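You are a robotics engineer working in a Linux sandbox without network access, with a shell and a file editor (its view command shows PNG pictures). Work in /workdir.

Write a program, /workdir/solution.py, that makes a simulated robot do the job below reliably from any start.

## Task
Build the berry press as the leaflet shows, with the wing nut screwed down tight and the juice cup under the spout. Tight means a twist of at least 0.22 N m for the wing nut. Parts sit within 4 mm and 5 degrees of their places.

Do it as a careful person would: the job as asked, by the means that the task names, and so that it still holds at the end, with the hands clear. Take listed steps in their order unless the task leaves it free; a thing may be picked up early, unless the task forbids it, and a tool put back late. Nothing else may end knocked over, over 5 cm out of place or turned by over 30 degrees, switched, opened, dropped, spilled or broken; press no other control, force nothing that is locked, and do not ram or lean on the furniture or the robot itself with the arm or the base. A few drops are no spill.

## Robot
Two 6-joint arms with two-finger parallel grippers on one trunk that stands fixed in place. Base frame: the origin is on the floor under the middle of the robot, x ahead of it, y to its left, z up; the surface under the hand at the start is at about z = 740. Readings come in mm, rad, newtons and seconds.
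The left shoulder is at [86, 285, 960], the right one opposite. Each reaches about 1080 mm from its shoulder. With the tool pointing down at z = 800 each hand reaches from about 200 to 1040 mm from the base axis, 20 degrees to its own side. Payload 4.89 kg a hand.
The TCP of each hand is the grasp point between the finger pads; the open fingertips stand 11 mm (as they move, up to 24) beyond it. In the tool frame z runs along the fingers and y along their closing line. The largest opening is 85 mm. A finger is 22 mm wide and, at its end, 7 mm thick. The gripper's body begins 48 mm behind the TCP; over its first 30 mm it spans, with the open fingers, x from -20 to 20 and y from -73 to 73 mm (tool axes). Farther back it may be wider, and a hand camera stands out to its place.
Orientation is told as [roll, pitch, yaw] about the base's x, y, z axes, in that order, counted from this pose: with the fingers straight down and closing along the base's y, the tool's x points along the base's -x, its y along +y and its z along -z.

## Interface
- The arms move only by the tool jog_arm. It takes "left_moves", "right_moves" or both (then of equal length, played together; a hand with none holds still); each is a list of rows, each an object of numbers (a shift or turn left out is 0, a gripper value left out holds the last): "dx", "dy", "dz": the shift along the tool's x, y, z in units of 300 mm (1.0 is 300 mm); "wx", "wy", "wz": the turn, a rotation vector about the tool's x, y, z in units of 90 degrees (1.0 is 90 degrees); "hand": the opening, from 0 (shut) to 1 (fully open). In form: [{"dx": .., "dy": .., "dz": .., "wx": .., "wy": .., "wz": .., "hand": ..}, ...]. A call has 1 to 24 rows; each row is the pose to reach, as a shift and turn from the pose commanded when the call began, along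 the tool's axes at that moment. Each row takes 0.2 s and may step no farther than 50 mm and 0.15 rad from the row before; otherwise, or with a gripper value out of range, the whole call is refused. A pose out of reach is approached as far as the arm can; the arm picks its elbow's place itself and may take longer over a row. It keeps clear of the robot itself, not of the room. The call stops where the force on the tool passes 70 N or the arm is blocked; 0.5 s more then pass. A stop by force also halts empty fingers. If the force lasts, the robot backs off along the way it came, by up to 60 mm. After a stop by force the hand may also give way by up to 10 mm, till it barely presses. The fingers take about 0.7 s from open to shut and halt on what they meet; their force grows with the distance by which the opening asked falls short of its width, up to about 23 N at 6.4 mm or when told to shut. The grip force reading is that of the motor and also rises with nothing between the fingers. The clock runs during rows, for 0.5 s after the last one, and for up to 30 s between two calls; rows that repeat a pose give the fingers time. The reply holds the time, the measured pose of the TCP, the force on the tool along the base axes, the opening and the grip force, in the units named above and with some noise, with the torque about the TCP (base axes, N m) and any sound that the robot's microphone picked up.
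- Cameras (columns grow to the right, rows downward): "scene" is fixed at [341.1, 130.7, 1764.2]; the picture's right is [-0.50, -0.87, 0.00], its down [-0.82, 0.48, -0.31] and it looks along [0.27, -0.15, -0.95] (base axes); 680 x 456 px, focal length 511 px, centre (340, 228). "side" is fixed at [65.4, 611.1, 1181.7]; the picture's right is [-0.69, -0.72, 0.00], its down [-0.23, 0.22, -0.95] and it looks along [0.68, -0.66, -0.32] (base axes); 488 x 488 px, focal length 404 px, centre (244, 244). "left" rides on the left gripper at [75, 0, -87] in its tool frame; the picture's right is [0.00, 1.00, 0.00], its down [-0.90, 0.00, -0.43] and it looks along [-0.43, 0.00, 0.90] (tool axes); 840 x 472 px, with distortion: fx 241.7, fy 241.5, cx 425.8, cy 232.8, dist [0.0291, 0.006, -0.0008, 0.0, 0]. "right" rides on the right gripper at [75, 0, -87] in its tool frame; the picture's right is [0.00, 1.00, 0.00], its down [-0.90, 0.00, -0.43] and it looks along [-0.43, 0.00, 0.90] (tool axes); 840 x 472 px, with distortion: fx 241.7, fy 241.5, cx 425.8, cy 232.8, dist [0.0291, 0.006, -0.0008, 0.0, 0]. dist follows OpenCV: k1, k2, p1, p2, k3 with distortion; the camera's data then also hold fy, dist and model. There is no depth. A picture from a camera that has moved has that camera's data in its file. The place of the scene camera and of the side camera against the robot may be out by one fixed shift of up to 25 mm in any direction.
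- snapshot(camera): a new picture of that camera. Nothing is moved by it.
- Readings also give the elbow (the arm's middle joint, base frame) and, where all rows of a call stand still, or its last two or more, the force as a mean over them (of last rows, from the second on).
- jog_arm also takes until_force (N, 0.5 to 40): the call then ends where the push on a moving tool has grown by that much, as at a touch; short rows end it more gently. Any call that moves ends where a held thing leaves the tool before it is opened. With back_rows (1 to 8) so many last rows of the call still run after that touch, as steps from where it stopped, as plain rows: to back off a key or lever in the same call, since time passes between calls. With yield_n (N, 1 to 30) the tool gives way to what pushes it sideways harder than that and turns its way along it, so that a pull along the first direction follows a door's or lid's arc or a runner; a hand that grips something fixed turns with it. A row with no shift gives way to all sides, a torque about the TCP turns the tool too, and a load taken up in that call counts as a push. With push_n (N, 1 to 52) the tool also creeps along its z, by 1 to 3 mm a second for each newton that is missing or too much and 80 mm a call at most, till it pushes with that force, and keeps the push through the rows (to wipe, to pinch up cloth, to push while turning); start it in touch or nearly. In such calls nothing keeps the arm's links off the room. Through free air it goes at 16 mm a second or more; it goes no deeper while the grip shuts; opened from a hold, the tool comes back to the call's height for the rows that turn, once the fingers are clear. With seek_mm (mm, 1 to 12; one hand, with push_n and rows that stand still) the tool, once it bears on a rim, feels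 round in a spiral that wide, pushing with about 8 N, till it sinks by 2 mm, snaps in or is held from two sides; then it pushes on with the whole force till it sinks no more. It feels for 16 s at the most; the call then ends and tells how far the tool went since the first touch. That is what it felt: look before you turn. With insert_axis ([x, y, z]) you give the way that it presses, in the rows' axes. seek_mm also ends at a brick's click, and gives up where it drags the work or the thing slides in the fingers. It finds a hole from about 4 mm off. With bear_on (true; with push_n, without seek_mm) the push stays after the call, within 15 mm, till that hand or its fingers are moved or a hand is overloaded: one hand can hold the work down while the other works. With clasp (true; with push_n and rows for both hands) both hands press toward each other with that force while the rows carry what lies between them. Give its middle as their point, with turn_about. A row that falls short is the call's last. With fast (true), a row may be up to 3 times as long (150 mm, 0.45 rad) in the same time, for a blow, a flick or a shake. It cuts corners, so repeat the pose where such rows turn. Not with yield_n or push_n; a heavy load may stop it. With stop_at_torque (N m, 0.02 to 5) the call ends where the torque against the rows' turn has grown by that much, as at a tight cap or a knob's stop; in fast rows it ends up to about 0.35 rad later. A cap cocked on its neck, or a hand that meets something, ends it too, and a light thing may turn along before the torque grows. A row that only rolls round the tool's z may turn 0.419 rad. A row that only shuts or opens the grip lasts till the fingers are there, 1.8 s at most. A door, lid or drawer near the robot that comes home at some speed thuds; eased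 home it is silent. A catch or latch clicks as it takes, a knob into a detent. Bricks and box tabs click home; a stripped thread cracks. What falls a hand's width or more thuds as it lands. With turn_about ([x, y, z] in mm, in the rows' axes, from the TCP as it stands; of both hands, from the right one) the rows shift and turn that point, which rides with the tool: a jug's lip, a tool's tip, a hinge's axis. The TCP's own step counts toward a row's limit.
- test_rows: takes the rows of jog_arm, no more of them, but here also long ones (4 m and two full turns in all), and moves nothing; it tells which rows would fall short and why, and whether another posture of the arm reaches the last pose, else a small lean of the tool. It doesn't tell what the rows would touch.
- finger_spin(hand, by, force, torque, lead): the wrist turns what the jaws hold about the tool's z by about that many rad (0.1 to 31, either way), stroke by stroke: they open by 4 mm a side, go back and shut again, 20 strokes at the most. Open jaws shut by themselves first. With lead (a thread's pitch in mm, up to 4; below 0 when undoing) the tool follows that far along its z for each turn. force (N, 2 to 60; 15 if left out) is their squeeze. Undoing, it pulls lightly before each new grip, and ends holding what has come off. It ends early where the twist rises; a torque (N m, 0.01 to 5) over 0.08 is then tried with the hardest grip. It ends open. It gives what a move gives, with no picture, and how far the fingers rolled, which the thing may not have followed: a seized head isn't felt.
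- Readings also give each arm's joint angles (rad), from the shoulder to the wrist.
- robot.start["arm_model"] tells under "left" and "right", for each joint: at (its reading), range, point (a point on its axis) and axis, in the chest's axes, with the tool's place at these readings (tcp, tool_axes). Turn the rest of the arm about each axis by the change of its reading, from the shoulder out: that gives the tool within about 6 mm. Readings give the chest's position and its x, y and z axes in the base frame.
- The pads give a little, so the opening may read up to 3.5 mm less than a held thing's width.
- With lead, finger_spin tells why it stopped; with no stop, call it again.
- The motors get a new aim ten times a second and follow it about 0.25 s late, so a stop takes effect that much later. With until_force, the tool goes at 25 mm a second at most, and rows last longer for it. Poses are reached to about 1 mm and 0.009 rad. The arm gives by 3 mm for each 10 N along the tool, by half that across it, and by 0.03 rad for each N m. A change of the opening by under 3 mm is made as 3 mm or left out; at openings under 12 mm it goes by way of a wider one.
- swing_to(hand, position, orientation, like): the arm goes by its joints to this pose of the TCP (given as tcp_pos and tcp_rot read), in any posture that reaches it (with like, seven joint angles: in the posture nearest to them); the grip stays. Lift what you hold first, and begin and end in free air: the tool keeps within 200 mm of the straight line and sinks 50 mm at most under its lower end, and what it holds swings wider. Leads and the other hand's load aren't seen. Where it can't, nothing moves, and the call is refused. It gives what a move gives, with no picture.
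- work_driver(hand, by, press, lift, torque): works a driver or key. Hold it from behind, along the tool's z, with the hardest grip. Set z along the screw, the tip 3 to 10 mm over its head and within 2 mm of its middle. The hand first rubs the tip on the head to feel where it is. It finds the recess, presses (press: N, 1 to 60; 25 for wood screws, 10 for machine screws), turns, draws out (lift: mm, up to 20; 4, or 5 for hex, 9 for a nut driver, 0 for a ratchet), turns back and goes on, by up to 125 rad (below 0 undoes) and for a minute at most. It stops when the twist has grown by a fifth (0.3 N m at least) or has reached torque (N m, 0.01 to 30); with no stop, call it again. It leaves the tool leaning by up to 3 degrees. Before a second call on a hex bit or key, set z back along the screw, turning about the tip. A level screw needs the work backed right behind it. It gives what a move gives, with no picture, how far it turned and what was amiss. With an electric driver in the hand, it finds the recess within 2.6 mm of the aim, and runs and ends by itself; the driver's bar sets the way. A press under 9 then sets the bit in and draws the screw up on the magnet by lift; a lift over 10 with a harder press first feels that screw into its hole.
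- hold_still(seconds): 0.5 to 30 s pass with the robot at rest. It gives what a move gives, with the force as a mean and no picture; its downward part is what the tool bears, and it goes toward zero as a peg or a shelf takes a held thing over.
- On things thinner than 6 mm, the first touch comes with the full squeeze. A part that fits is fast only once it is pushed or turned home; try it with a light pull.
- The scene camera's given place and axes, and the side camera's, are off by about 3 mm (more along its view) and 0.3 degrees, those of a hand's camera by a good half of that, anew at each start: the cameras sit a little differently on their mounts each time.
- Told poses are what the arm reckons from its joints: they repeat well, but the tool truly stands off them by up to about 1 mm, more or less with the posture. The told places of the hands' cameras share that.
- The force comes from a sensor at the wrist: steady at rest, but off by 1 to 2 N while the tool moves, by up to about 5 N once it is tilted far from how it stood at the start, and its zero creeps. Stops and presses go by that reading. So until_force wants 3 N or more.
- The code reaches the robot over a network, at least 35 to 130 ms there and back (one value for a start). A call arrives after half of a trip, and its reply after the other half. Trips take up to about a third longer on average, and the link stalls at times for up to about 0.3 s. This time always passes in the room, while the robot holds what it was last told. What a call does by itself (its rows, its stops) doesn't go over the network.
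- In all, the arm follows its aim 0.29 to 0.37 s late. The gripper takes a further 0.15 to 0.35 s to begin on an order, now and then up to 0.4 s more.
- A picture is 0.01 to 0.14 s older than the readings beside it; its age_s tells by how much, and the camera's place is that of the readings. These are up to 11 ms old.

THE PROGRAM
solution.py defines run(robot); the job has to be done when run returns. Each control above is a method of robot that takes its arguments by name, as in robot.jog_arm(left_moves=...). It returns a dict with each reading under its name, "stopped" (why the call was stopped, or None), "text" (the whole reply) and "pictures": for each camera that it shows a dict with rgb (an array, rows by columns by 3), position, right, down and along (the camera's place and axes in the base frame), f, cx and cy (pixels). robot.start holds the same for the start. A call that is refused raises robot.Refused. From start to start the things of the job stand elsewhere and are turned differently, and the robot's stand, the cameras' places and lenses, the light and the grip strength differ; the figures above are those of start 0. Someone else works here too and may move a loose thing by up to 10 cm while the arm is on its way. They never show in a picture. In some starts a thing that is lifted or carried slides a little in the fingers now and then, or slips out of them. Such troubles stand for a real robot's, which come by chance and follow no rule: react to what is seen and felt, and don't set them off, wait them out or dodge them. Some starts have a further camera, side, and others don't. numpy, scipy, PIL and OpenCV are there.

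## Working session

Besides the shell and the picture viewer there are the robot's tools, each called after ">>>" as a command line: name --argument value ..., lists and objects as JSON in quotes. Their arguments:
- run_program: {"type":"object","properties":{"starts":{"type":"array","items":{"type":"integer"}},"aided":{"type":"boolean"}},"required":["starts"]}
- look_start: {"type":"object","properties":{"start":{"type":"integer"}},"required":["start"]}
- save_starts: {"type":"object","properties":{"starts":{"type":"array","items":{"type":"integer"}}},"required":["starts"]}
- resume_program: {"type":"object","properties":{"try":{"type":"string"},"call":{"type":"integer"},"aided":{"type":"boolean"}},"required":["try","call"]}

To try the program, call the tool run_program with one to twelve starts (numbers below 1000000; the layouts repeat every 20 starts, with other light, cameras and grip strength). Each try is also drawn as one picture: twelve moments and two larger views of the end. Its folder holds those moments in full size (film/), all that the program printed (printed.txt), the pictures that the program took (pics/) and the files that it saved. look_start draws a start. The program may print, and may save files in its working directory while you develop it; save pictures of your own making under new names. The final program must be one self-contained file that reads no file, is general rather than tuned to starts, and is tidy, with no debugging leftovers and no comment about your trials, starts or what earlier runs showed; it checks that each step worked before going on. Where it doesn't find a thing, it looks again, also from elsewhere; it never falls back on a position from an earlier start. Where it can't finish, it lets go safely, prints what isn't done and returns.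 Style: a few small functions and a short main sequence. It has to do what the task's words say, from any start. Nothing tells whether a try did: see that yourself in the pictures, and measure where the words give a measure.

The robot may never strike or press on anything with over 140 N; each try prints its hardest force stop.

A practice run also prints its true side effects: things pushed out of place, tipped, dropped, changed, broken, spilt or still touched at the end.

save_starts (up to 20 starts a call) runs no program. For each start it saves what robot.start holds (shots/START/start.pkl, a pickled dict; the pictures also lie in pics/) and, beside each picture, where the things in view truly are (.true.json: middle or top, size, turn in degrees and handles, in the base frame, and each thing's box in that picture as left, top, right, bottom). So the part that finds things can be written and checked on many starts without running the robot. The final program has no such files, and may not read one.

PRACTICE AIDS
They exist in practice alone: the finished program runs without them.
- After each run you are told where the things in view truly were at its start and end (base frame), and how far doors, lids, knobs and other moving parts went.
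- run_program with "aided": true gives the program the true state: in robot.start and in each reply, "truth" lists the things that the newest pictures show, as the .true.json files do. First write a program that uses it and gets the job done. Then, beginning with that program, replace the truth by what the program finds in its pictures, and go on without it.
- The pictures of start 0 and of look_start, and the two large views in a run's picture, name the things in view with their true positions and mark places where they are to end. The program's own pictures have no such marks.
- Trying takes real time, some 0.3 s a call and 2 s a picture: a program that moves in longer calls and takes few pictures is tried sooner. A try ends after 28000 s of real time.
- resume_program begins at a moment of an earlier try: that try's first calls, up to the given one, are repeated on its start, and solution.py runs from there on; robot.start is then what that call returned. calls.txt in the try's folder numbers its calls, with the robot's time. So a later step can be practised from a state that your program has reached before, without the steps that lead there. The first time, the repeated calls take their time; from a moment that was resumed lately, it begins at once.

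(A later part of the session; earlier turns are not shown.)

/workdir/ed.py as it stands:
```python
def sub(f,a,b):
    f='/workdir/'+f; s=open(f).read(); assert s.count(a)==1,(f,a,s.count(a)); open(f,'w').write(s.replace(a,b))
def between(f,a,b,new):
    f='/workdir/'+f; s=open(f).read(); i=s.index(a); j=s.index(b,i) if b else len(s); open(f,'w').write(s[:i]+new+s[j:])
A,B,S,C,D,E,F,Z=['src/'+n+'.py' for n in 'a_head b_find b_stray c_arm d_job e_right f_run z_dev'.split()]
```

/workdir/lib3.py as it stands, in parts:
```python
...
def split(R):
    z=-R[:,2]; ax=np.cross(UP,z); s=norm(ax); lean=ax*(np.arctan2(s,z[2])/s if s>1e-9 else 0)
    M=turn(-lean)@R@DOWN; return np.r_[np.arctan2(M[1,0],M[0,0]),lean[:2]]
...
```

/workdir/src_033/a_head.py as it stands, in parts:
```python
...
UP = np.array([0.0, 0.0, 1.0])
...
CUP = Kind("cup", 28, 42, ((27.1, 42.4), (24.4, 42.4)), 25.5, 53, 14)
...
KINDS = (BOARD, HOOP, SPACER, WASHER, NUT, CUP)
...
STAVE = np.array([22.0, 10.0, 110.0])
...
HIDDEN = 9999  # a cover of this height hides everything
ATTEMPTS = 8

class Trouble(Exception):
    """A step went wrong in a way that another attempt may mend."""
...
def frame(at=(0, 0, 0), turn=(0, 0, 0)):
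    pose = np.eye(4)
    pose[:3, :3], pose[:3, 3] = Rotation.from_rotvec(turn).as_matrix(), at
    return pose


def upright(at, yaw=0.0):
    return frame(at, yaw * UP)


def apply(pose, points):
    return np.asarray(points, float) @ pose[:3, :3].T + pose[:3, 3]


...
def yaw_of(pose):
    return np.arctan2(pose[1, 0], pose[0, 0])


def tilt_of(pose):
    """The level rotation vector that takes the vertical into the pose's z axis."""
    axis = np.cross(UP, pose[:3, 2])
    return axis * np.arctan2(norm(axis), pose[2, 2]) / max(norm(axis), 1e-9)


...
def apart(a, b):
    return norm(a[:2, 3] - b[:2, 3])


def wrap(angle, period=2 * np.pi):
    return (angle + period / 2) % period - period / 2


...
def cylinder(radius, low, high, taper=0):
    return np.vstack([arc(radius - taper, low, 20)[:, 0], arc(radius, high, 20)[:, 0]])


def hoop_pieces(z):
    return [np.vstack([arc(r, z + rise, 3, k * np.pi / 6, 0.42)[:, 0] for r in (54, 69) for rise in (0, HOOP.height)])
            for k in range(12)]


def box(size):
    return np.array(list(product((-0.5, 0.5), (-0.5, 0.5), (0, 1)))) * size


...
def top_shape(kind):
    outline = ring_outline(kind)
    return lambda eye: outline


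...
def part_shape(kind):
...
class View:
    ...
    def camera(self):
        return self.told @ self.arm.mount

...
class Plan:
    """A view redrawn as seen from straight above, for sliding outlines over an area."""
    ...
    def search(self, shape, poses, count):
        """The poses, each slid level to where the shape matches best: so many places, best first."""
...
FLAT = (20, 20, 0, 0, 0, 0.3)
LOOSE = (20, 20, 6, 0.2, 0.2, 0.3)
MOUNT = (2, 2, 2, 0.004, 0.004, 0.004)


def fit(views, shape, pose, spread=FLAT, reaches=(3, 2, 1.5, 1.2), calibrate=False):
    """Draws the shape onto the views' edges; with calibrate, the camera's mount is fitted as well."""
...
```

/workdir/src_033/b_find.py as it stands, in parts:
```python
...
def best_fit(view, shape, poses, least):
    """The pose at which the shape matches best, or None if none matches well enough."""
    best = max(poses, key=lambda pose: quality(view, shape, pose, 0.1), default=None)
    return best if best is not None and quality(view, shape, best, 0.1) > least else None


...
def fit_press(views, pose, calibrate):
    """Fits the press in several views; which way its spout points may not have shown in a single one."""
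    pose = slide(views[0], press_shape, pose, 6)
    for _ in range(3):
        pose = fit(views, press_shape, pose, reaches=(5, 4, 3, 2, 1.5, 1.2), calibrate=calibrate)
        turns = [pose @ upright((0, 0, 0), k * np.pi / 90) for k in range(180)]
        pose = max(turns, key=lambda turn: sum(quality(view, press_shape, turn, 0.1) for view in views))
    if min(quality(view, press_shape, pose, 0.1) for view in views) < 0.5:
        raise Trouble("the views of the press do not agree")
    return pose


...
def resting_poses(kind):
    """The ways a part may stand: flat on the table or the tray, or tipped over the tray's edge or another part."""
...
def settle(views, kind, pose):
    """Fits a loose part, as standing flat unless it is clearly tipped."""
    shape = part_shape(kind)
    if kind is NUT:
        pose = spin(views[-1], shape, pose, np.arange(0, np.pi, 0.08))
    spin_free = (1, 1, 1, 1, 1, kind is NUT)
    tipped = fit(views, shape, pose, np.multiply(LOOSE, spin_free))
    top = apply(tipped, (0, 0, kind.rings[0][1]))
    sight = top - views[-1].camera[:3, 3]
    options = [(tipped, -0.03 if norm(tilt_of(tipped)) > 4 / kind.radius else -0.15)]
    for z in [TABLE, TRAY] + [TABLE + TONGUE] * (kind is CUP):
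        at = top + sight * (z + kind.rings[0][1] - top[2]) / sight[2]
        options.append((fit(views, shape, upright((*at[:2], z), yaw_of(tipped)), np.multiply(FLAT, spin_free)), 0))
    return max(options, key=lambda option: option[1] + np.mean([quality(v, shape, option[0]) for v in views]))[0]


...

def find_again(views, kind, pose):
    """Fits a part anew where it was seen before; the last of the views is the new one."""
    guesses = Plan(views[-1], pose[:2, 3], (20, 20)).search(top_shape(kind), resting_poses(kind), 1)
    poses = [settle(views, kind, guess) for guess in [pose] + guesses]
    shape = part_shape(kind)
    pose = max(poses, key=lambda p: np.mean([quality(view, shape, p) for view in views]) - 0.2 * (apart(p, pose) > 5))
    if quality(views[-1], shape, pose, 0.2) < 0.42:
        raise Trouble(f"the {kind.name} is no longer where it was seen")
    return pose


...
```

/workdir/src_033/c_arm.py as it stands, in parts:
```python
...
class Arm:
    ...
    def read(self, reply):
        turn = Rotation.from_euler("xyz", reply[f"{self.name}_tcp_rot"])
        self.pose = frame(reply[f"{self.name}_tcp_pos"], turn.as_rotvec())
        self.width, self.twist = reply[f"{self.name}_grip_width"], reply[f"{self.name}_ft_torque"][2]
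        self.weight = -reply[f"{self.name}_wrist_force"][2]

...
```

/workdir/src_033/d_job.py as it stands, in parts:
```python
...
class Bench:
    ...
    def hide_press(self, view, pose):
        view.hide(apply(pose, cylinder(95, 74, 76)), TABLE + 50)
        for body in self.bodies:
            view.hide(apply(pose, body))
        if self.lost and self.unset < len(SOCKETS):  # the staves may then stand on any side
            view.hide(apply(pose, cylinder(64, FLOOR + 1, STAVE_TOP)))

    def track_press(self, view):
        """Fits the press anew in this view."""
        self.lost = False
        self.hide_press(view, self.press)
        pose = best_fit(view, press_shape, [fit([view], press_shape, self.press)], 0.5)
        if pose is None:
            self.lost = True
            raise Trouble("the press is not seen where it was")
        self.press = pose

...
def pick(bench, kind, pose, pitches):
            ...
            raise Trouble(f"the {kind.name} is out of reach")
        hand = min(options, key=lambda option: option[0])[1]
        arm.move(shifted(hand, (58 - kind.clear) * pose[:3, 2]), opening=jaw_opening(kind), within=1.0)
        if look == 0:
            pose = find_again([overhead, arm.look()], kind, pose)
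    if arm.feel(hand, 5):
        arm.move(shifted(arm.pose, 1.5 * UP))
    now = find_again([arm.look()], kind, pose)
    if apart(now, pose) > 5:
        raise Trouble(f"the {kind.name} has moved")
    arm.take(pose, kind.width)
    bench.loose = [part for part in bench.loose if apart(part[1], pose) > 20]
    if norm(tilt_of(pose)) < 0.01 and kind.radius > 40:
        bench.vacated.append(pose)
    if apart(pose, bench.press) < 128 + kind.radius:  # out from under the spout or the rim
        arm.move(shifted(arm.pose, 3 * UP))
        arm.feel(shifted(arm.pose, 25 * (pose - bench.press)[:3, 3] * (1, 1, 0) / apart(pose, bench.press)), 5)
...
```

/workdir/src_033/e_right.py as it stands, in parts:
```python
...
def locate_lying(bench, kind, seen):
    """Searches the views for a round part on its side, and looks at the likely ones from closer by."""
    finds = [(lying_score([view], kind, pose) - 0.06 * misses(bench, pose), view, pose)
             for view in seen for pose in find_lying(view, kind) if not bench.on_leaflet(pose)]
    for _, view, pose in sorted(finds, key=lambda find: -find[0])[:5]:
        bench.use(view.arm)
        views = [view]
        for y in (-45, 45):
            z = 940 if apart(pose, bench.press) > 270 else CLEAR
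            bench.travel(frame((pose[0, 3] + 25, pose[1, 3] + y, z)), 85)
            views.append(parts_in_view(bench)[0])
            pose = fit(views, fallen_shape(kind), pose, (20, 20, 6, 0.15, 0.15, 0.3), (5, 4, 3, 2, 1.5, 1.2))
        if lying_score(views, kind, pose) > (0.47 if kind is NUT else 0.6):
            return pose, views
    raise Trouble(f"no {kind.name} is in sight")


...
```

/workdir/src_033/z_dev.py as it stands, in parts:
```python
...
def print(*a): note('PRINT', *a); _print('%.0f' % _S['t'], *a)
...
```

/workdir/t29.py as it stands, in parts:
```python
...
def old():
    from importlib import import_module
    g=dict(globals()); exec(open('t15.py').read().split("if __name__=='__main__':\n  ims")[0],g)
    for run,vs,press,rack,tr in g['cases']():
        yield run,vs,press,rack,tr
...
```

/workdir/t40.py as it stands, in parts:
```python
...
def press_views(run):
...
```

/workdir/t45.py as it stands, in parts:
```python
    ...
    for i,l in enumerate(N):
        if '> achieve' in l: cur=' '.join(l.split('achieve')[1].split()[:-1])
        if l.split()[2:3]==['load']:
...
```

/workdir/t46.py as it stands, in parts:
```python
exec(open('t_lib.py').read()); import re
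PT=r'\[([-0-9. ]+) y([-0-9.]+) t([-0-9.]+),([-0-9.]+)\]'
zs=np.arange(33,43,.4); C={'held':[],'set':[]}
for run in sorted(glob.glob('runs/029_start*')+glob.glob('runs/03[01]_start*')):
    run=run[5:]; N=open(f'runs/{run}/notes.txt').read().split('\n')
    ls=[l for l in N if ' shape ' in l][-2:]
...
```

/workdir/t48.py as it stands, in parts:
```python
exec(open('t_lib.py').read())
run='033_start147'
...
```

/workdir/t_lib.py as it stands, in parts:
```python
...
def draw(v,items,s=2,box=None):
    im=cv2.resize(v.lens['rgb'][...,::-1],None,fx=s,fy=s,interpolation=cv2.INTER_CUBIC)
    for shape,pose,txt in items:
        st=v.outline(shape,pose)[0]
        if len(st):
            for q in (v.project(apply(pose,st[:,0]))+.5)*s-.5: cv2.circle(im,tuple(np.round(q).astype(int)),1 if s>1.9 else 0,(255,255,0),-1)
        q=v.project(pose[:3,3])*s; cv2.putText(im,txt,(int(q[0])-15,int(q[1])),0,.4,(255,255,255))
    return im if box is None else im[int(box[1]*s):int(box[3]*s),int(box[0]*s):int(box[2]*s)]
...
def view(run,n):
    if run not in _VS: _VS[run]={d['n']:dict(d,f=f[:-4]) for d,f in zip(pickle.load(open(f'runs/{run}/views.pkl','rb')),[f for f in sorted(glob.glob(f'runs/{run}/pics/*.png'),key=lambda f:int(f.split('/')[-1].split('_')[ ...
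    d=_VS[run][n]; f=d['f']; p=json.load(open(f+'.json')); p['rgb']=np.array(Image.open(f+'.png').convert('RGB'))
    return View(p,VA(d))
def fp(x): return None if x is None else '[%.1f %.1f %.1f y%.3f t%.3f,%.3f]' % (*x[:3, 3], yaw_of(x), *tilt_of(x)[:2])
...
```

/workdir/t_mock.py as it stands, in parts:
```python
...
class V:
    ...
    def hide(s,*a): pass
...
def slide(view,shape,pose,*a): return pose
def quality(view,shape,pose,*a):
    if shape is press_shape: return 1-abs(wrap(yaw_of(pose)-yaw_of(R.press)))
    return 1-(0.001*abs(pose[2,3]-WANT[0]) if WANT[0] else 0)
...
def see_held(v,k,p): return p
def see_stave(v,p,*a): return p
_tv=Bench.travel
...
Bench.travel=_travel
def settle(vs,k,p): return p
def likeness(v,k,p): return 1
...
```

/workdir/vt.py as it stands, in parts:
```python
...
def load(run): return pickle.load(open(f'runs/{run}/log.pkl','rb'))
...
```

View /workdir/v/o.png

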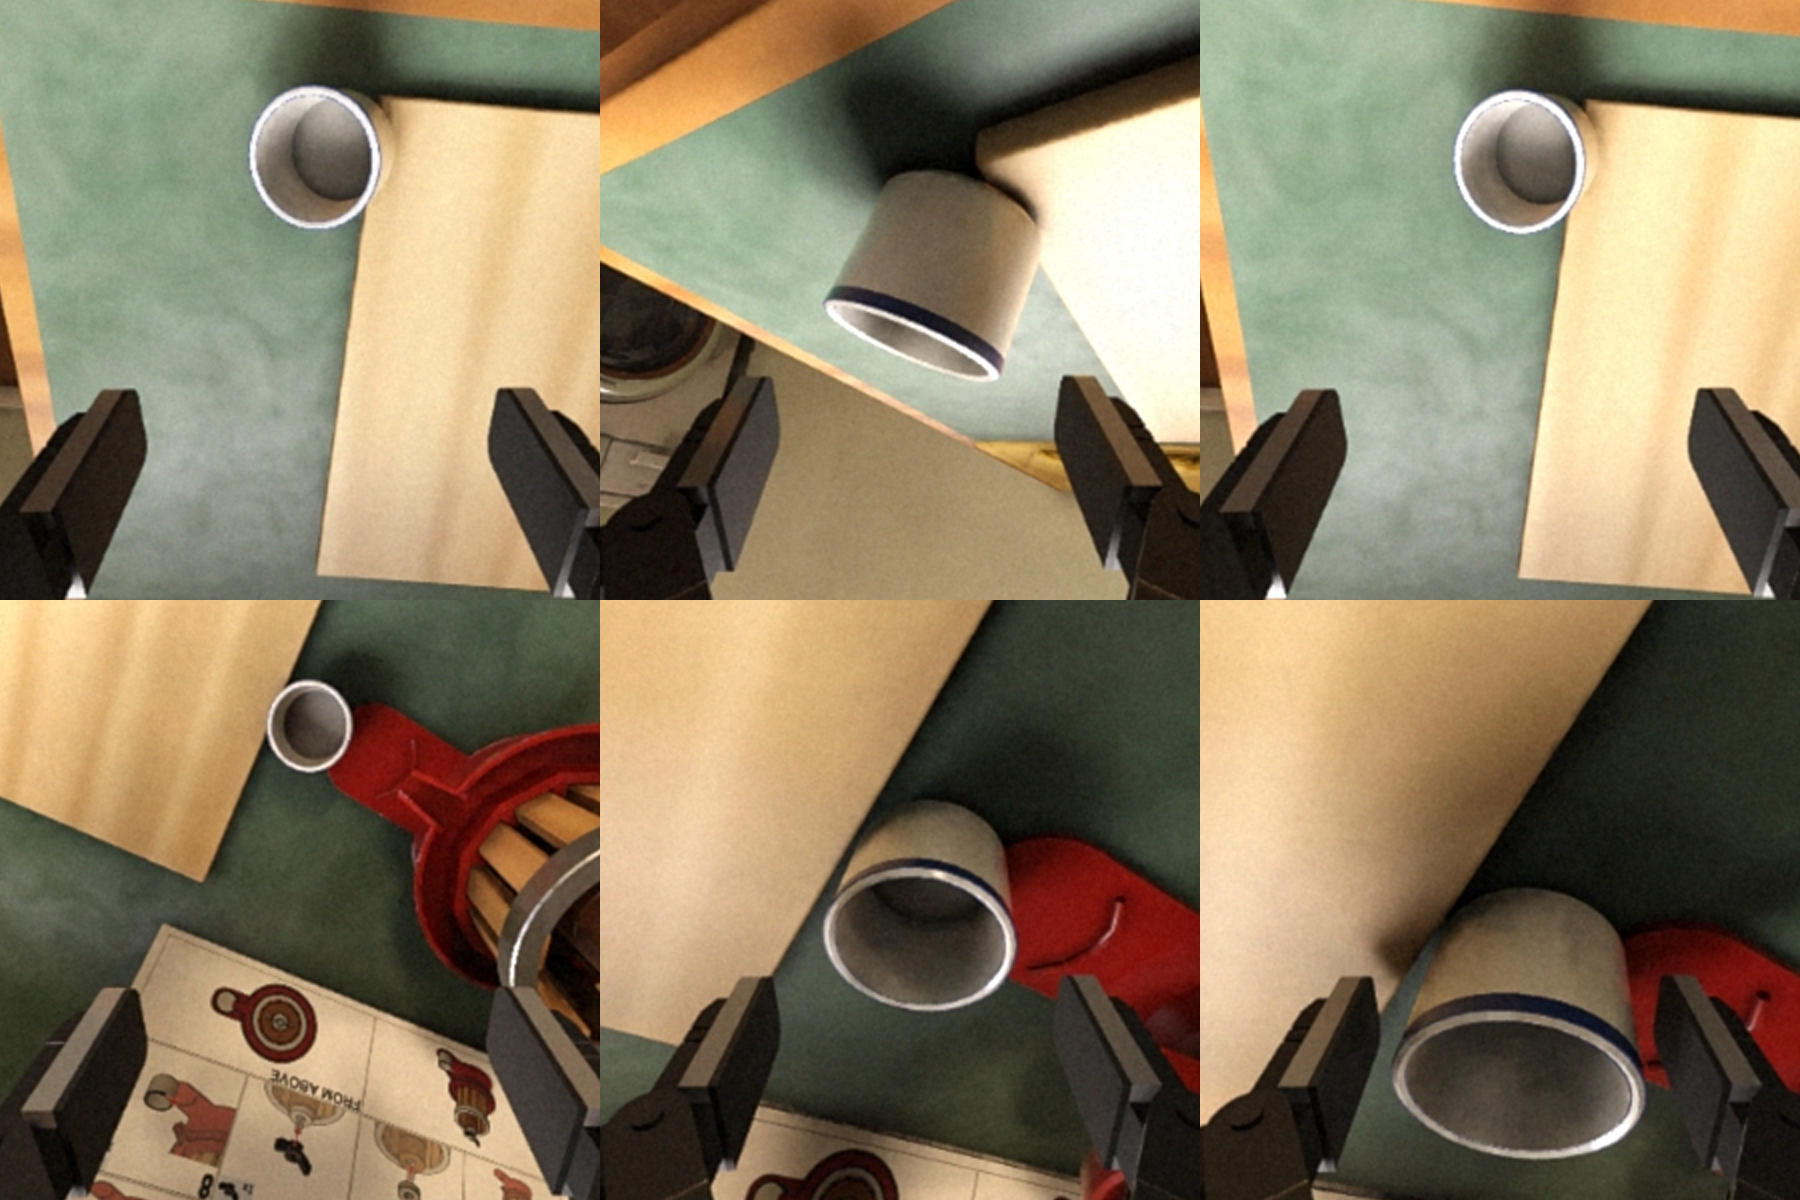

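```bash
cd /workdir; cat > t49.py <<'EOF'
exec(open('t40.py').read().split("if __name__")[0])
run='033_start155'; ims=[]
for b,n,q,cur in press_views(run):
    if n in (326,332):
        v=view(run,n); t=upright((829.3,180.9,740),-1.610)
        if n==326: v.hide(apply(v.tool@v.arm.load, cylinder(25,0,28)))
        b.hide_press(v,t); p=fit([v],press_shape,t); print(n,quality(v,press_shape,t,.1),fp(p),quality(v,press_shape,p,.1))
        for s in (.01,.005): p2=fit([v],press_shape,t,(20,20,0,0,0,s)); print('  ',s,fp(p2),quality(v,press_shape,p2,.1))
        ims.append(draw(v,[(press_shape,t,'')],2,(220,0,640,380)))
cv2.imwrite('v/o.png',np.hstack(ims))
EOF
python3 t49.py; cat runs/0{29,30,33}_start*/notes.txt | grep " press_ " | awk '{print int($6*20)/20}' | sort | uniq -c; for f in runs/0{29,30,33}_start*/notes.txt; do echo $f $(grep " press_ " $f | awk '$6<0.7' | wc -l); done | awk '$2>1'
```

```text
326 0.5984738022560608 [829.9 180.6 740.0 y-1.636 t0.000,0.000] 0.59468903782006
   0.01 [829.5 180.7 740.0 y-1.630 t0.000,0.000] 0.6149962141041204
   0.005 [829.3 180.9 740.0 y-1.611 t0.000,0.000] 0.605565842033908
332 0.6281491798843177 [827.3 182.3 740.0 y-1.613 t0.000,0.000] 0.8663035575816151
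   0.01 [827.3 182.3 740.0 y-1.613 t0.000,0.000] 0.8685136690975191
   0.005 [827.3 182.3 740.0 y-1.613 t0.000,0.000] 0.8697994730818046
      2 0
      1 0.1
      5 0.15
      2 0.2
      4 0.25
      4 0.3
      1 0.35
      2 0.5
      9 0.55
     11 0.6
      9 0.65
     23 0.7
     86 0.75
    279 0.8
    535 0.85
    595 0.9
      9 0.95
runs/030_start139/notes.txt 4
runs/030_start140/notes.txt 3
runs/030_start152/notes.txt 14
runs/033_start147/notes.txt 6
runs/033_start155/notes.txt 13
runs/033_start157/notes.txt 7
```

View /workdir/v/o.png

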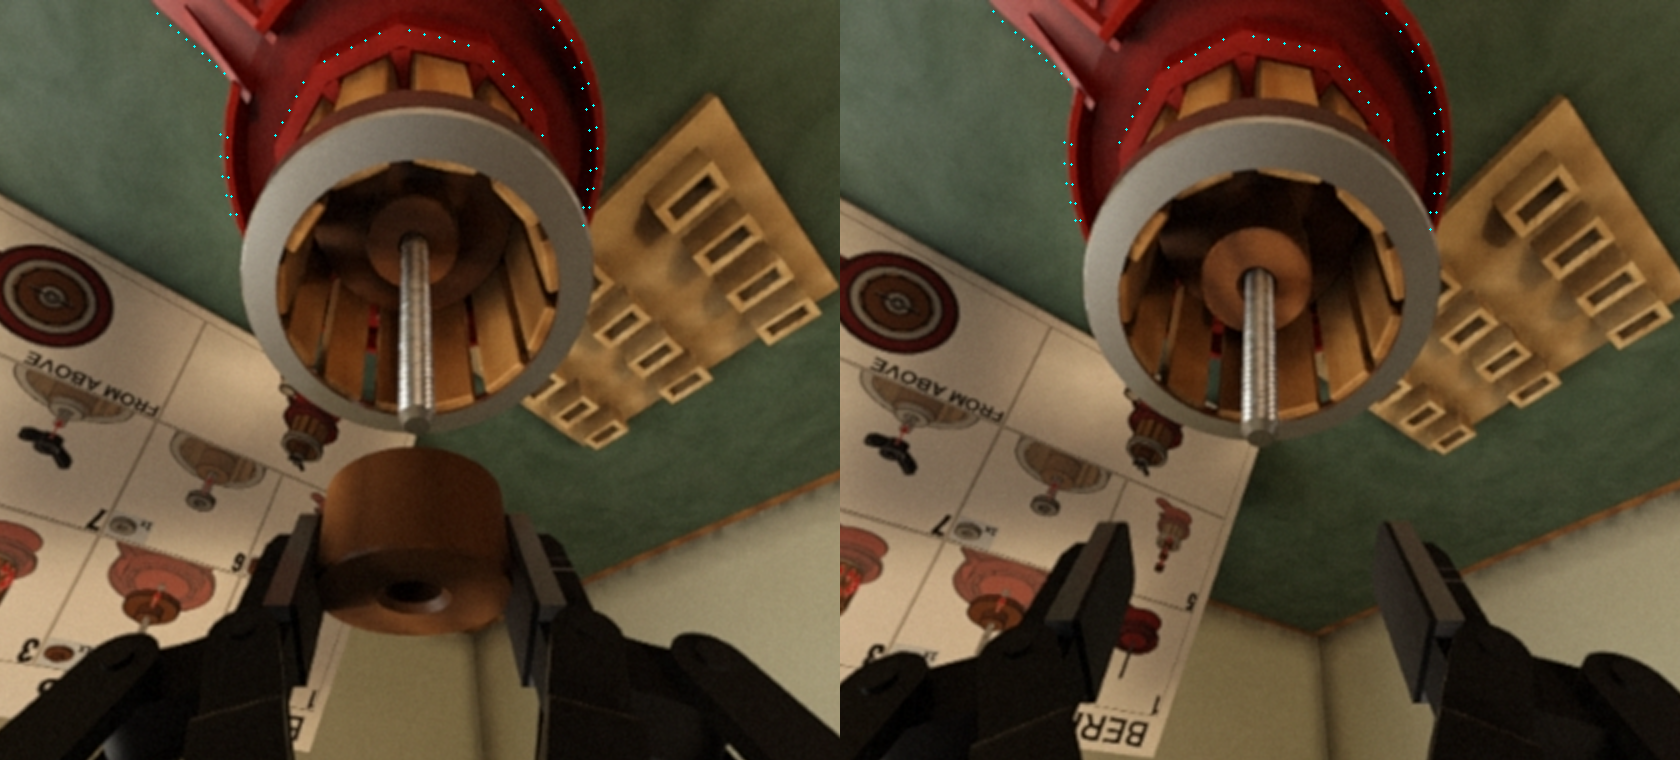

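```bash
cd /workdir; cat > e1.py <<'EOF'
from ed import *
sub(D,'''        pose = best_fit(view, press_shape, [fit([view], press_shape, self.press)], 0.5)
''','''        guesses = [self.press, slide(view, press_shape, self.press, 5)]
        pose = best_fit(view, press_shape, [fit([view], press_shape, guess, NUDGE) for guess in guesses], 0.55)
''')
sub(A,'''LOOSE = (20''','''NUDGE = (20, 20, 0, 0, 0, 0.008)
LOOSE = (20''')
between(B,'def find_again(views, kind, pose):','def see_stave(','''def along_sight(views, kind, pose):
    """The heights and tilts of a part that suit all the views best, with its top on the first one's line of sight."""
    top = frame(kind.rings[0][1] * UP)
    middle = (pose @ top)[:3, 3]
    sight = middle - views[0].camera[:3, 3]
    tilts = [(0, 0, 0)] + [tilt * np.array([np.cos(way), np.sin(way), 0])
                           for tilt in (0.12, 0.24, 0.36) for way in np.arange(12) * np.pi / 6]
    guesses = [frame(middle + sight * rise / sight[2], tilt) @ upright((0, 0, 0), yaw_of(pose)) @ inv(top)
               for rise, tilt in product(np.arange(-12, 13, 1.5), tilts)]
    return sorted(guesses, key=lambda guess: sum(quality(view, part_shape(kind), guess) for view in views))[-2:]


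def find_again(views, kind, pose):
    """Fits a part anew where it was seen before; the last of the views is the new one."""
    guesses = Plan(views[-1], pose[:2, 3], (20, 20)).search(top_shape(kind), resting_poses(kind), 1)
    if len(views) > 1:
        guesses += along_sight(views, kind, pose)
    poses = [settle(views, kind, guess) for guess in [pose] + guesses]
    shape = part_shape(kind)
    pose = max(poses, key=lambda p: np.mean([quality(view, shape, p) for view in views]) - 0.2 * (apart(p, pose) > 5))
    if quality(views[-1], shape, pose, 0.2) < 0.42:
        raise Trouble(f"the {kind.name} is no longer where it was seen")
    return pose


''')
EOF
python3 e1.py; cat > t50.py <<'EOF'
exec(open('t40.py').read().split("if __name__")[0])
Q=[]
for run in sorted(glob.glob('runs/029_start*')+glob.glob('runs/03[03]_start*'))[int(sys.argv[1])::2]:
    run=run[5:]; cur_p=None; out=[]
    if run=='030_start152': continue
    for b,n,q,cur in press_views(run):
        old=b.press
        if cur_p is None: cur_p=first=old
        v=view(run,n); b.press=cur_p
        if v.arm.load[2,3]!=0:
            h=v.tool@v.arm.load
            if len(cur)==1: v.hide(apply(h,box(STAVE+2)))
            elif cur and cur[0]=='hoop':
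                for piece in hoop_pieces(0): v.hide(apply(h,piece))
            else:
                k=([k for k in KINDS if k.name==' '.join(cur[:-1])]+[CUP])[0]; v.hide(apply(h,cylinder(k.radius+1,0,k.height)))
        try: b.track_press(v); q2=quality(v,press_shape,b.press,.1)
        except Trouble: q2=0; b.lost=False
        cur_p=b.press; out.append((q,q2,apart(old,cur_p),abs(wrap(yaw_of(old)-yaw_of(first))),abs(wrap(yaw_of(cur_p)-yaw_of(first)))))
    o=np.array(out); print(run,'minq old %.2f new %.2f | mean %.3f %.3f | max diff %.1f | yaw dev old %.3f new %.3f'%(o[:,0].min(),o[:,1].min(),o[:,0].mean(),o[:,1].mean(),o[:,2].max(),o[:,3].max(),o[:,4].max()))
EOF
(python3 t50.py 0 > o1.txt 2>&1) & (python3 t50.py 1 > o2.txt 2>&1); wait; cat o1.txt o2.txt
```

```text
029_start124 minq old 0.76 new 0.78 | mean 0.862 0.863 | max diff 0.9 | yaw dev old 0.013 new 0.008
029_start126 minq old 0.80 new 0.80 | mean 0.898 0.901 | max diff 3.6 | yaw dev old 0.020 new 0.009
029_start128 minq old 0.60 new 0.60 | mean 0.803 0.803 | max diff 0.9 | yaw dev old 0.024 new 0.024
029_start130 minq old 0.82 new 0.83 | mean 0.898 0.898 | max diff 3.5 | yaw dev old 0.019 new 0.011
029_start132 minq old 0.80 new 0.80 | mean 0.906 0.907 | max diff 0.3 | yaw dev old 0.027 new 0.027
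029_start134 minq old 0.70 new 0.72 | mean 0.864 0.865 | max diff 1.6 | yaw dev old 0.010 new 0.009
030_start136 minq old 0.70 new 0.72 | mean 0.841 0.842 | max diff 2.0 | yaw dev old 0.019 new 0.012
030_start138 minq old 0.79 new 0.82 | mean 0.887 0.889 | max diff 3.2 | yaw dev old 0.014 new 0.009
030_start140 minq old 0.58 new 0.79 | mean 0.856 0.888 | max diff 3.3 | yaw dev old 0.095 new 0.016
030_start142 minq old 0.83 new 0.84 | mean 0.898 0.900 | max diff 0.6 | yaw dev old 0.013 new 0.012
030_start144 minq old 0.79 new 0.80 | mean 0.896 0.897 | max diff 0.5 | yaw dev old 0.020 new 0.009
030_start146 minq old 0.78 new 0.81 | mean 0.895 0.896 | max diff 2.3 | yaw dev old 0.014 new 0.014
033_start143 minq old 0.67 new 0.72 | mean 0.818 0.823 | max diff 2.6 | yaw dev old 0.021 new 0.021
033_start148 minq old 0.72 new 0.71 | mean 0.875 0.874 | max diff 0.1 | yaw dev old 0.017 new 0.011
033_start150 minq old 0.76 new 0.78 | mean 0.886 0.886 | max diff 1.7 | yaw dev old 0.014 new 0.016
033_start152 minq old 0.74 new 0.74 | mean 0.854 0.855 | max diff 1.3 | yaw dev old 0.013 new 0.011
033_start154 minq old 0.72 new 0.73 | mean 0.861 0.862 | max diff 0.5 | yaw dev old 0.011 new 0.011
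033_start156 minq old 0.81 new 0.81 | mean 0.882 0.884 | max diff 1.5 | yaw dev old 0.014 new 0.011
029_start125 minq old 0.75 new 0.76 | mean 0.861 0.862 | max diff 0.9 | yaw dev old 0.010 new 0.006
029_start127 minq old 0.78 new 0.80 | mean 0.898 0.900 | max diff 1.6 | yaw dev old 0.026 new 0.025
029_start129 minq old 0.79 new 0.80 | mean 0.891 0.891 | max diff 1.0 | yaw dev old 0.008 new 0.005
029_start131 minq old 0.80 new 0.83 | mean 0.897 0.898 | max diff 2.8 | yaw dev old 0.017 new 0.013
029_start133 minq old 0.78 new 0.78 | mean 0.862 0.864 | max diff 0.3 | yaw dev old 0.015 new 0.008
029_start135 minq old 0.67 new 0.69 | mean 0.862 0.864 | max diff 3.7 | yaw dev old 0.008 new 0.006
030_start137 minq old 0.79 new 0.79 | mean 0.883 0.883 | max diff 0.9 | yaw dev old 0.027 new 0.017
030_start139 minq old 0.00 new 0.78 | mean 0.813 0.879 | max diff 65.5 | yaw dev old 1.893 new 0.008
030_start141 minq old 0.74 new 0.74 | mean 0.844 0.846 | max diff 2.5 | yaw dev old 0.013 new 0.011
030_start143 minq old 0.71 new 0.72 | mean 0.832 0.830 | max diff 0.3 | yaw dev old 0.008 new 0.008
030_start145 minq old 0.73 new 0.76 | mean 0.889 0.891 | max diff 1.5 | yaw dev old 0.013 new 0.011
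033_start147 minq old 0.54 new 0.56 | mean 0.826 0.829 | max diff 2.8 | yaw dev old 0.012 new 0.006
033_start149 minq old 0.79 new 0.79 | mean 0.877 0.878 | max diff 0.4 | yaw dev old 0.012 new 0.008
033_start151 minq old 0.74 new 0.74 | mean 0.830 0.830 | max diff 0.8 | yaw dev old 0.020 new 0.010
033_start153 minq old 0.74 new 0.74 | mean 0.874 0.875 | max diff 0.5 | yaw dev old 0.013 new 0.011
033_start155 minq old 0.39 new 0.80 | mean 0.811 0.903 | max diff 3.7 | yaw dev old 0.104 new 0.006
033_start157 minq old 0.57 new 0.70 | mean 0.846 0.875 | max diff 3.4 | yaw dev old 0.023 new 0.012
```

```bash
cd /workdir; sed -i 's/for guess in guesses\], 0.55)/for guess in guesses], 0.5)/' src/d_job.py; grep -n "NUDGE" src/*.py; cat > t51.py <<'EOF'
exec(open('t_lib.py').read()); import re
PT=r'\[([-0-9. ]+) y([-0-9.]+) t([-0-9.]+),([-0-9.]+)\]'
def pose_of(m): return frame(list(map(float,m[0].split())),(float(m[2]),float(m[3]),0))@upright((0,0,0),float(m[1]))
def cases(run):
    N=open(f'runs/{run}/notes.txt').read().split('\n'); cur=None; last=None
    ns=[d['n'] for d in pickle.load(open(f'runs/{run}/views.pkl','rb'))]
    for i,l in enumerate(N):
        w=l.split()
        if '> achieve' in l: cur=' '.join(l.split('achieve')[1].split()[:-1])
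        if w[2:3]==['parts']: last=l
        two=w[2:3]==['again'] and w[4].startswith('v'); lost='no longer where' in l and N[i-1].split()[2]=='parts'
        if two or lost:
            kind=([k for k in KINDS if k.name==cur]+[CUP])[0]; n0=int(last.split()[0]); n1=int(w[0])
            res=pose_of(re.findall(PT,l)[0]) if two else None
            v1=view(run,n1); ps=[pose_of(m) for m in re.findall(kind.name[:4]+PT,last)]
            if not ps: continue
            p=min(ps,key=lambda p:apart(p,v1.tool)); v0=view(run,n0); v0.arm=v1.arm
            nxt=[pose_of(re.findall(PT,x)[0]) for x in N[i+1:i+3] if x.split()[2:3]==['again'] and not x.split()[4].startswith('v')]
            yield kind,[v0,v1],p,res,n1,(int(N[i+1].split()[0]) if nxt and 'again' in N[i+1] else None)
if __name__=='__main__':
  T=[]
  for run in sorted(glob.glob('runs/029_start*')+glob.glob('runs/03[023]_start*'))[int(sys.argv[1])::2]:
    run=run[5:]
    for kind,vs,p,res,n,n2 in cases(run):
        t0=time.time()
        try: new=find_again(vs,kind,p)
        except Trouble: new=None
        T.append(time.time()-t0); sh=part_shape(kind)
        q=lambda p:'--' if p is None else '/'.join('%.2f'%quality(v,sh,p,.2) for v in vs+([view(run,n2)] if n2 else []))
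        top=lambda p:apply(p,(0,0,kind.height/2))
        if new is None or res is None or norm(top(new)-top(res))>1.5 or norm(tilt_of(new)-tilt_of(res))>.06:
            print(run[2:].replace('_start','_'),n,kind.name[:5],'old',fp(res),q(res),'new',fp(new),q(new))
  print(len(T),np.mean(T))
EOF
(python3 t51.py 0 > o1.txt 2>&1) & (python3 t51.py 1 > o2.txt 2>&1); wait; cat o1.txt o2.txt | sed -E 's/ y-?[0-9.]+//g; s/t-?0.000,-?0.000/flat/g'
```

```text
src/a_head.py:338:NUDGE = (20, 20, 0, 0, 0, 0.008)
src/d_job.py:65:        pose = best_fit(view, press_shape, [fit([view], press_shape, guess, NUDGE) for guess in guesses], 0.5)
9_134 285 space old None -- new None --
0_138 255 hoop old None -- new None --
0_144 511 cup old [626.2 -333.0 752.0 flat] 0.73/0.64/0.49 new None --
2_127 41 cup old [619.8 -357.8 746.6 t0.288,-0.004] 0.55/0.71/0.50 new [617.4 -351.3 749.0 t0.333,0.012] 0.89/0.78/0.69
3_143 484 cup old None -- new None --
3_150 42 press old None -- new None --
3_152 303 space old None -- new [754.7 -350.5 748.7 t0.323,0.018] 0.89/0.80
159 0.7307750638925804
9_127 328 space old None -- new None --
9_135 265 hoop old None -- new None --
9_135 328 space old [695.3 -308.9 747.2 t0.228,0.007] 0.86/0.65/0.57 new [695.8 -307.9 747.3 t0.294,-0.026] 0.85/0.70/0.48
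2_130 79 cup old [618.9 9.9 745.0 flat] 0.82/0.57/0.37 new [618.6 7.9 752.0 flat] 0.83/0.75/0.41
2_130 101 cup old [623.4 11.3 745.0 flat] 0.80/0.95/0.74 new [621.4 12.6 745.0 flat] 0.78/0.80/0.67
3_147 287 space old None -- new None --
3_147 507 cup old None -- new [616.2 -353.1 748.3 t0.281,0.016] 0.84/0.56
3_147 521 cup old None -- new [616.6 -351.3 748.6 t0.345,0.015] 0.89/0.75
3_147 557 cup old [764.4 -78.0 740.0 flat] 0.96/0.52/0.23 new [764.1 -79.2 745.0 flat] 0.90/0.70/0.51
3_147 575 cup old [764.7 -77.9 740.0 flat] 0.96/0.54/0.20 new [764.3 -79.1 745.0 flat] 0.88/0.74/0.51
3_147 594 cup old [764.3 -77.7 740.0 flat] 0.96/0.49/0.26 new [764.1 -78.7 745.0 flat] 0.88/0.71/0.48
3_147 633 cup old [766.0 -80.0 740.0 flat] 0.95/0.48/0.23 new [766.1 -81.0 745.0 flat] 0.90/0.72/0.48
3_147 651 cup old [766.9 -79.5 740.0 flat] 0.93/0.54 new [766.5 -81.1 745.0 flat] 0.86/0.71
3_155 44 press old None -- new None --
151 0.7429962758196901
```

```bash
cd /workdir; cat > t52.py <<'EOF'
exec(open('t51.py').read().split("if __name__")[0]); ims=[]
for run,nn in (('030_start144',511),('033_start147',557),('033_start147',507),('029_start135',328)):
    for kind,vs,p,res,n,n2 in cases(run):
        if n!=nn: continue
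        sh=part_shape(kind); q=lambda p:'/'.join('%.2f'%quality(v,sh,p,.2) for v in vs+([view(run,n2)] if n2 else []))
        print(run,n,fp(p),q(p))
        for g in along_sight(vs,kind,p):
            t=fit(vs,sh,g,np.multiply(LOOSE,(1,1,1,1,1,0))); t2=fit(vs,sh,g,np.multiply(LOOSE,(1,1,1,1,1,0)),(6,5,4,3,2,1.5,1.2)); print('   ',fp(g),q(g),fp(t),q(t),fp(t2),q(t2))
        ims.append(np.vstack([draw(v,[(sh,t,'')],2,(320,100,540,340)) for v in vs]))
cv2.imwrite('v/o.png',np.hstack(ims))
EOF
python3 t52.py| sed -E 's/ y-?[0-9.]+//g; s/t-?0.000,-?0.000/flat/g'; grep -E "^ (50[0-9]|51[0-9]) " runs/030_start144/notes.txt | cut -c1-150
```

```text
030_start144 511 [622.3 -337.7 745.9 t-0.121,0.083] 0.76/0.33/0.15
    [620.2 -330.1 753.2 t0.060,0.104] 0.65/0.61/0.37 [620.1 -330.4 751.9 t0.055,0.133] 0.71/0.60/0.38 [621.5 -331.2 753.1 t0.054,0.113] 0.71/0.63/0.41
    [619.5 -332.7 753.2 t0.000,0.120] 0.67/0.60/0.40 [621.6 -332.7 752.2 t0.006,0.101] 0.71/0.65/0.46 [622.1 -333.4 752.2 t-0.017,0.101] 0.73/0.59/0.44
033_start147 557 [764.2 -77.9 740.0 flat] 0.95/0.51/0.23
    [763.7 -73.1 746.3 t0.120,0.000] 0.93/0.84/0.63 [764.6 -72.9 744.5 t0.129,0.004] 0.92/0.93/0.85 [764.7 -72.9 744.4 t0.128,0.002] 0.92/0.93/0.85
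    [763.8 -73.0 744.8 t0.120,0.000] 0.93/0.84/0.74 [764.6 -72.9 744.5 t0.128,0.004] 0.92/0.93/0.85 [764.7 -72.9 744.4 t0.128,0.002] 0.92/0.93/0.85
033_start147 507 [627.7 -376.7 748.4 t-0.315,-0.277] 0.92/0.05
    [615.8 -353.7 748.9 t0.240,0.000] 0.77/0.41 [616.2 -353.1 748.3 t0.281,0.016] 0.84/0.56 [616.4 -351.7 748.4 t0.338,0.016] 0.91/0.72
    [615.8 -348.9 750.4 t0.360,0.000] 0.58/0.63 [615.4 -349.9 749.5 t0.347,0.021] 0.60/0.70 [616.4 -351.7 748.4 t0.338,0.015] 0.83/0.73
029_start135 328 [696.2 -314.8 740.0 flat] 0.86/0.18/0.07
    [695.5 -305.1 746.3 t0.360,0.000] 0.78/0.63/0.19 [695.8 -307.9 747.3 t0.294,-0.026] 0.85/0.70/0.48 [695.3 -309.0 747.3 t0.228,0.003] 0.86/0.65/0.58
    [695.3 -308.3 746.8 t0.240,0.000] 0.84/0.65/0.46 [695.4 -308.9 747.3 t0.231,-0.002] 0.86/0.65/0.58 [695.4 -308.9 747.2 t0.227,-0.001] 0.86/0.65/0.58
 500  908.1   release [765.3 93.1 980.8 y0.173 t0.001,-0.003]
 502  909.8   fit v502 press_ 0.93 OK [765.0 93.4 740.0 y-1.556 t0.000,0.000]
 502  909.8   fit v502 shape 0.60 OK [765.3 93.6 953.5 y0.191 t0.001,-0.005]
 502  909.8 ======== True
 502  909.8 > achieve   
 505  916.7   parts v505 cup[623.7 -332.7 740.0 y-0.027 t0.000,0.000] 0.83
 509  923.1   parts v509 cup[622.3 -337.7 745.9 y0.013 t-0.121,0.083] 0.76
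 511  927.5   again (v509 v511) [626.2 -333.0 752.0 y0.000 t0.000,0.000] 0.61 
 514  932.3   again (v514) [627.4 -332.9 752.0 y0.000 t0.000,0.000] 0.67 
 515  934.5   take [622.5 -333.1 788.6 y-0.003 t0.003,-0.282] w 53.2 load [-6.6 -0.0 -36.2 y0.002 t-0.004,0.282]
 519  941.9   fit v519 shape 0.93 OK [767.6 -82.1 871.0 y1.195 t-0.011,0.007]
 519  941.9   fit v519 press_ 0.88 OK [766.0 93.0 740.0 y-1.565 t0.000,0.000]
 519  941.9   load [-5.9 0.0 -35.4 y0.002 t-0.001,0.289] [767.9 -82.2 871.0 y1.195 t-0.011,0.007] 
```

View /workdir/v/o.png

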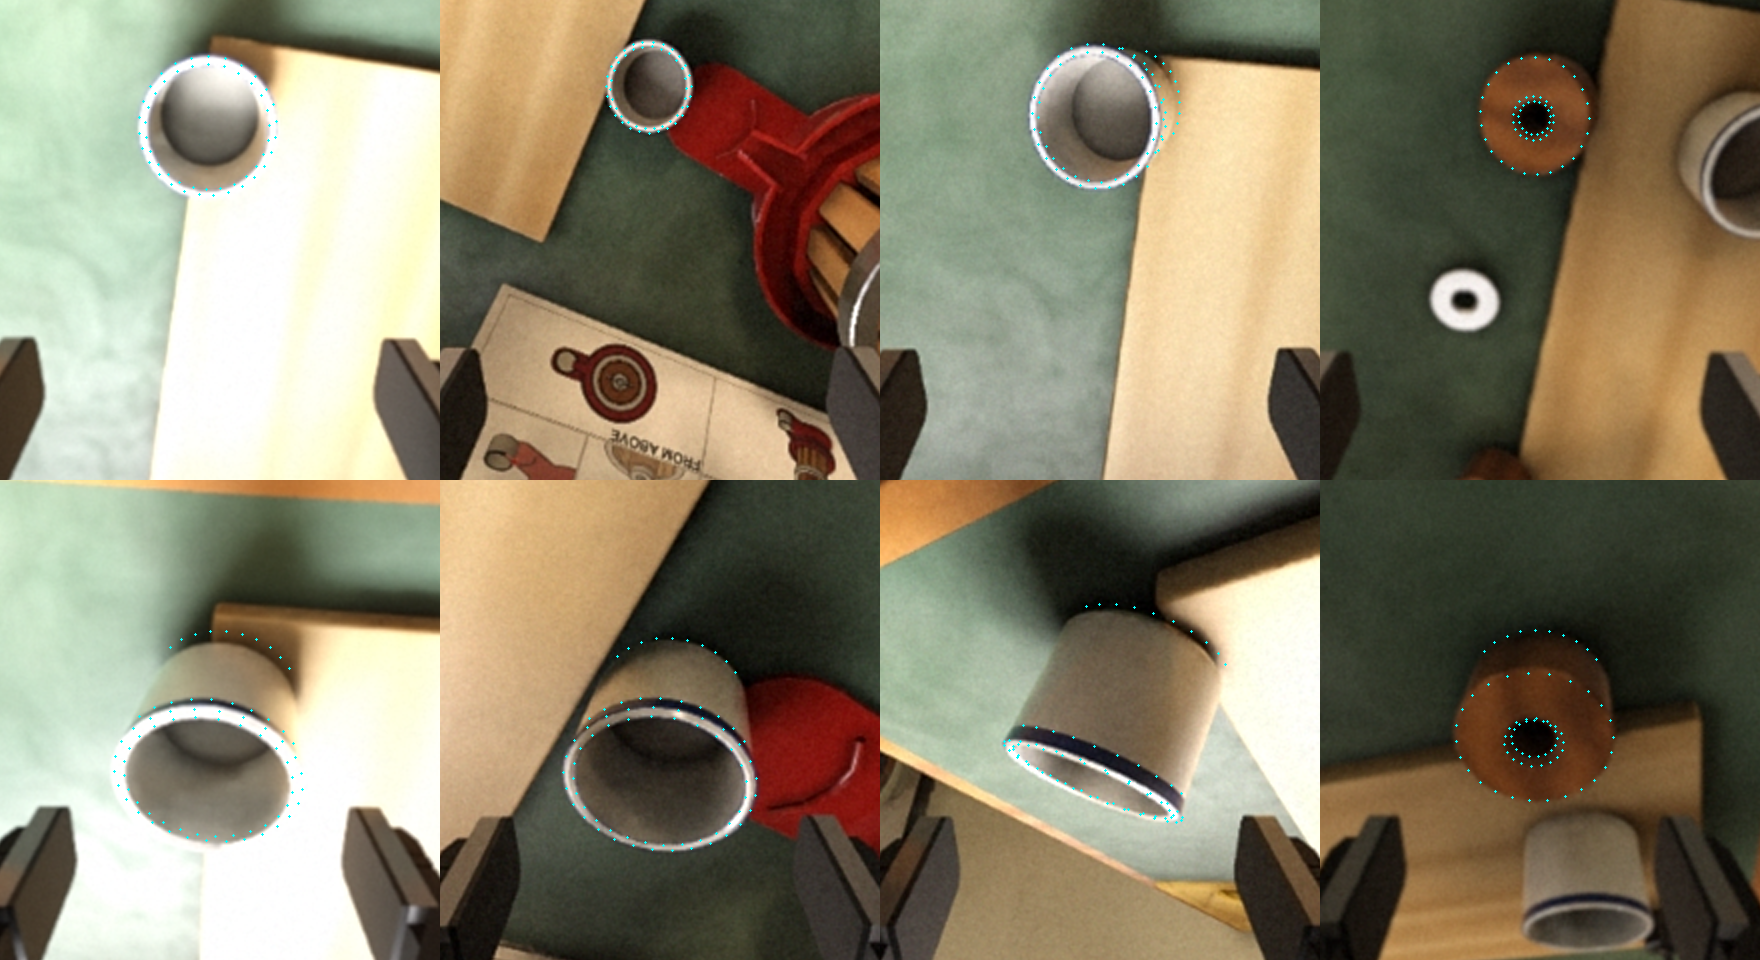

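```bash
cd /workdir; cat > e1.py <<'EOF'
from ed import *
sub(B,'''    options = [(tipped, -0.03 if norm(tilt_of(tipped)) > 4 / kind.radius else -0.15)]
''','''    options = [(tipped, np.interp(norm(tilt_of(tipped)) * kind.radius, (2.5, 4), (-0.15, -0.03)))]
''')
between(B,'def along_sight(views, kind, pose):','def see_stave(','''def top_of(kind, pose):
    return pose @ frame(kind.rings[0][1] * UP)


def along_sight(views, kind, pose):
    """The heights and tilts of a part that suit all the views best, with its top on the first one's line of sight."""
    shape, top = part_shape(kind), top_of(kind, pose)[:3, 3]
    sight = top - views[0].camera[:3, 3]
    tilts = [(0, 0, 0)] + [tilt * np.array([np.cos(way), np.sin(way), 0])
                           for tilt in (0.12, 0.24, 0.36) for way in np.arange(12) * np.pi / 6]
    guesses = [frame(top + sight * rise / sight[2], tilt) @ upright(-kind.rings[0][1] * UP, yaw_of(pose))
               for rise, tilt in product(np.arange(-12, 13, 1.5), tilts)]
    guesses.sort(key=lambda guess: sum(quality(view, shape, guess) for view in views))
    return [fit(views, shape, guess, LOOSE[:5] + (0,), WIDE) for guess in guesses[-2:]]


def find_again(views, kind, pose):
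    """Fits a part anew where it was seen before; the last of the views is the new one."""
    def merit(option):
        jump = apart(top_of(kind, option), top_of(kind, pose))
        return np.mean([quality(view, part_shape(kind), option) for view in views]) - 0.2 * (jump > 5)

    guesses = Plan(views[-1], pose[:2, 3], (20, 20)).search(top_shape(kind), resting_poses(kind), 1)
    if len(views) > 1:
        guesses += along_sight(views, kind, pose)
    best = max((settle(views, kind, guess) for guess in [pose] + guesses), key=merit)
    if quality(views[-1], part_shape(kind), best, 0.2) < 0.42:
        raise Trouble(f"the {kind.name} is no longer where it was seen")
    return best


''')
sub(B,"    top = apply(tipped, (0, 0, kind.rings[0][1]))\n","    top = top_of(kind, tipped)[:3, 3]\n")
s=open('/workdir/'+B).read(); t='''def top_of(kind, pose):
    return pose @ frame(kind.rings[0][1] * UP)


'''; s=s.replace(t,'').replace('def settle(',t+'def settle('); open('/workdir/'+B,'w').write(s)
sub(A,'MOUNT = (2, 2, 2, 0.004, 0.004, 0.004)\n','MOUNT = (2, 2, 2, 0.004, 0.004, 0.004)\nWIDE = (5, 4, 3, 2, 1.5, 1.2)  # how many pixels off an edge is looked for, pass by pass, from a rough guess\n')
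sub(B,'reaches=(5, 4, 3, 2, 1.5, 1.2), calibrate=calibrate','FLAT, WIDE, calibrate')
sub(E,'(5, 4, 3, 2, 1.5, 1.2))','WIDE)')
sub(D,'if apart(now, pose) > 5:','if apart(top_of(kind, now), top_of(kind, pose)) > 5:')
sub(A,'ATTEMPTS = 8','ATTEMPTS = 12')
EOF
python3 e1.py; (python3 t51.py 0 > o1.txt 2>&1) & (python3 t51.py 1 > o2.txt 2>&1); wait; cat o1.txt o2.txt | sed -E 's/ y-?[0-9.]+//g; s/t-?0.000,-?0.000/flat/g'
```

```text
9_134 285 space old None -- new None --
0_138 255 hoop old None -- new None --
2_127 41 cup old [619.8 -357.8 746.6 t0.288,-0.004] 0.55/0.71/0.50 new [617.7 -351.6 748.9 t0.353,0.011] 0.92/0.79/0.77
3_143 484 cup old None -- new [490.2 -293.0 752.0 flat] 0.63/0.80
3_150 42 press old None -- new None --
3_152 303 space old None -- new [754.7 -350.5 748.7 t0.323,0.020] 0.89/0.80
159 0.6684637834440987
9_127 328 space old None -- new None --
9_135 265 hoop old None -- new None --
2_130 79 cup old [618.9 9.9 745.0 flat] 0.82/0.57/0.37 new [618.8 7.5 752.0 flat] 0.80/0.77/0.39
2_130 101 cup old [623.4 11.3 745.0 flat] 0.80/0.95/0.74 new [621.4 12.4 745.0 flat] 0.79/0.80/0.66
3_147 287 space old None -- new None --
3_147 507 cup old None -- new [616.5 -351.7 748.4 t0.339,0.013] 0.84/0.73
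3_147 521 cup old None -- new [616.7 -351.3 748.5 t0.345,0.012] 0.89/0.75
3_147 535 cup old [616.2 -353.3 747.8 t0.296,0.023] 0.90/0.74/0.62 new [617.1 -351.0 748.8 t0.352,0.000] 0.92/0.73/0.50
3_147 557 cup old [764.4 -78.0 740.0 flat] 0.96/0.52/0.23 new [764.7 -72.9 744.5 t0.128,0.003] 0.92/0.93/0.85
3_147 575 cup old [764.7 -77.9 740.0 flat] 0.96/0.54/0.20 new [765.0 -72.6 744.4 t0.130,0.001] 0.94/0.95/0.81
3_147 594 cup old [764.3 -77.7 740.0 flat] 0.96/0.49/0.26 new [764.9 -72.6 744.3 t0.124,0.003] 0.91/0.93/0.90
3_147 633 cup old [766.0 -80.0 740.0 flat] 0.95/0.48/0.23 new [766.3 -74.9 744.1 t0.121,0.023] 0.91/0.95/0.85
3_147 651 cup old [766.9 -79.5 740.0 flat] 0.93/0.54 new [766.5 -74.9 743.9 t0.122,0.021] 0.90/0.95
3_155 44 press old None -- new None --
151 0.6665167871689954
```

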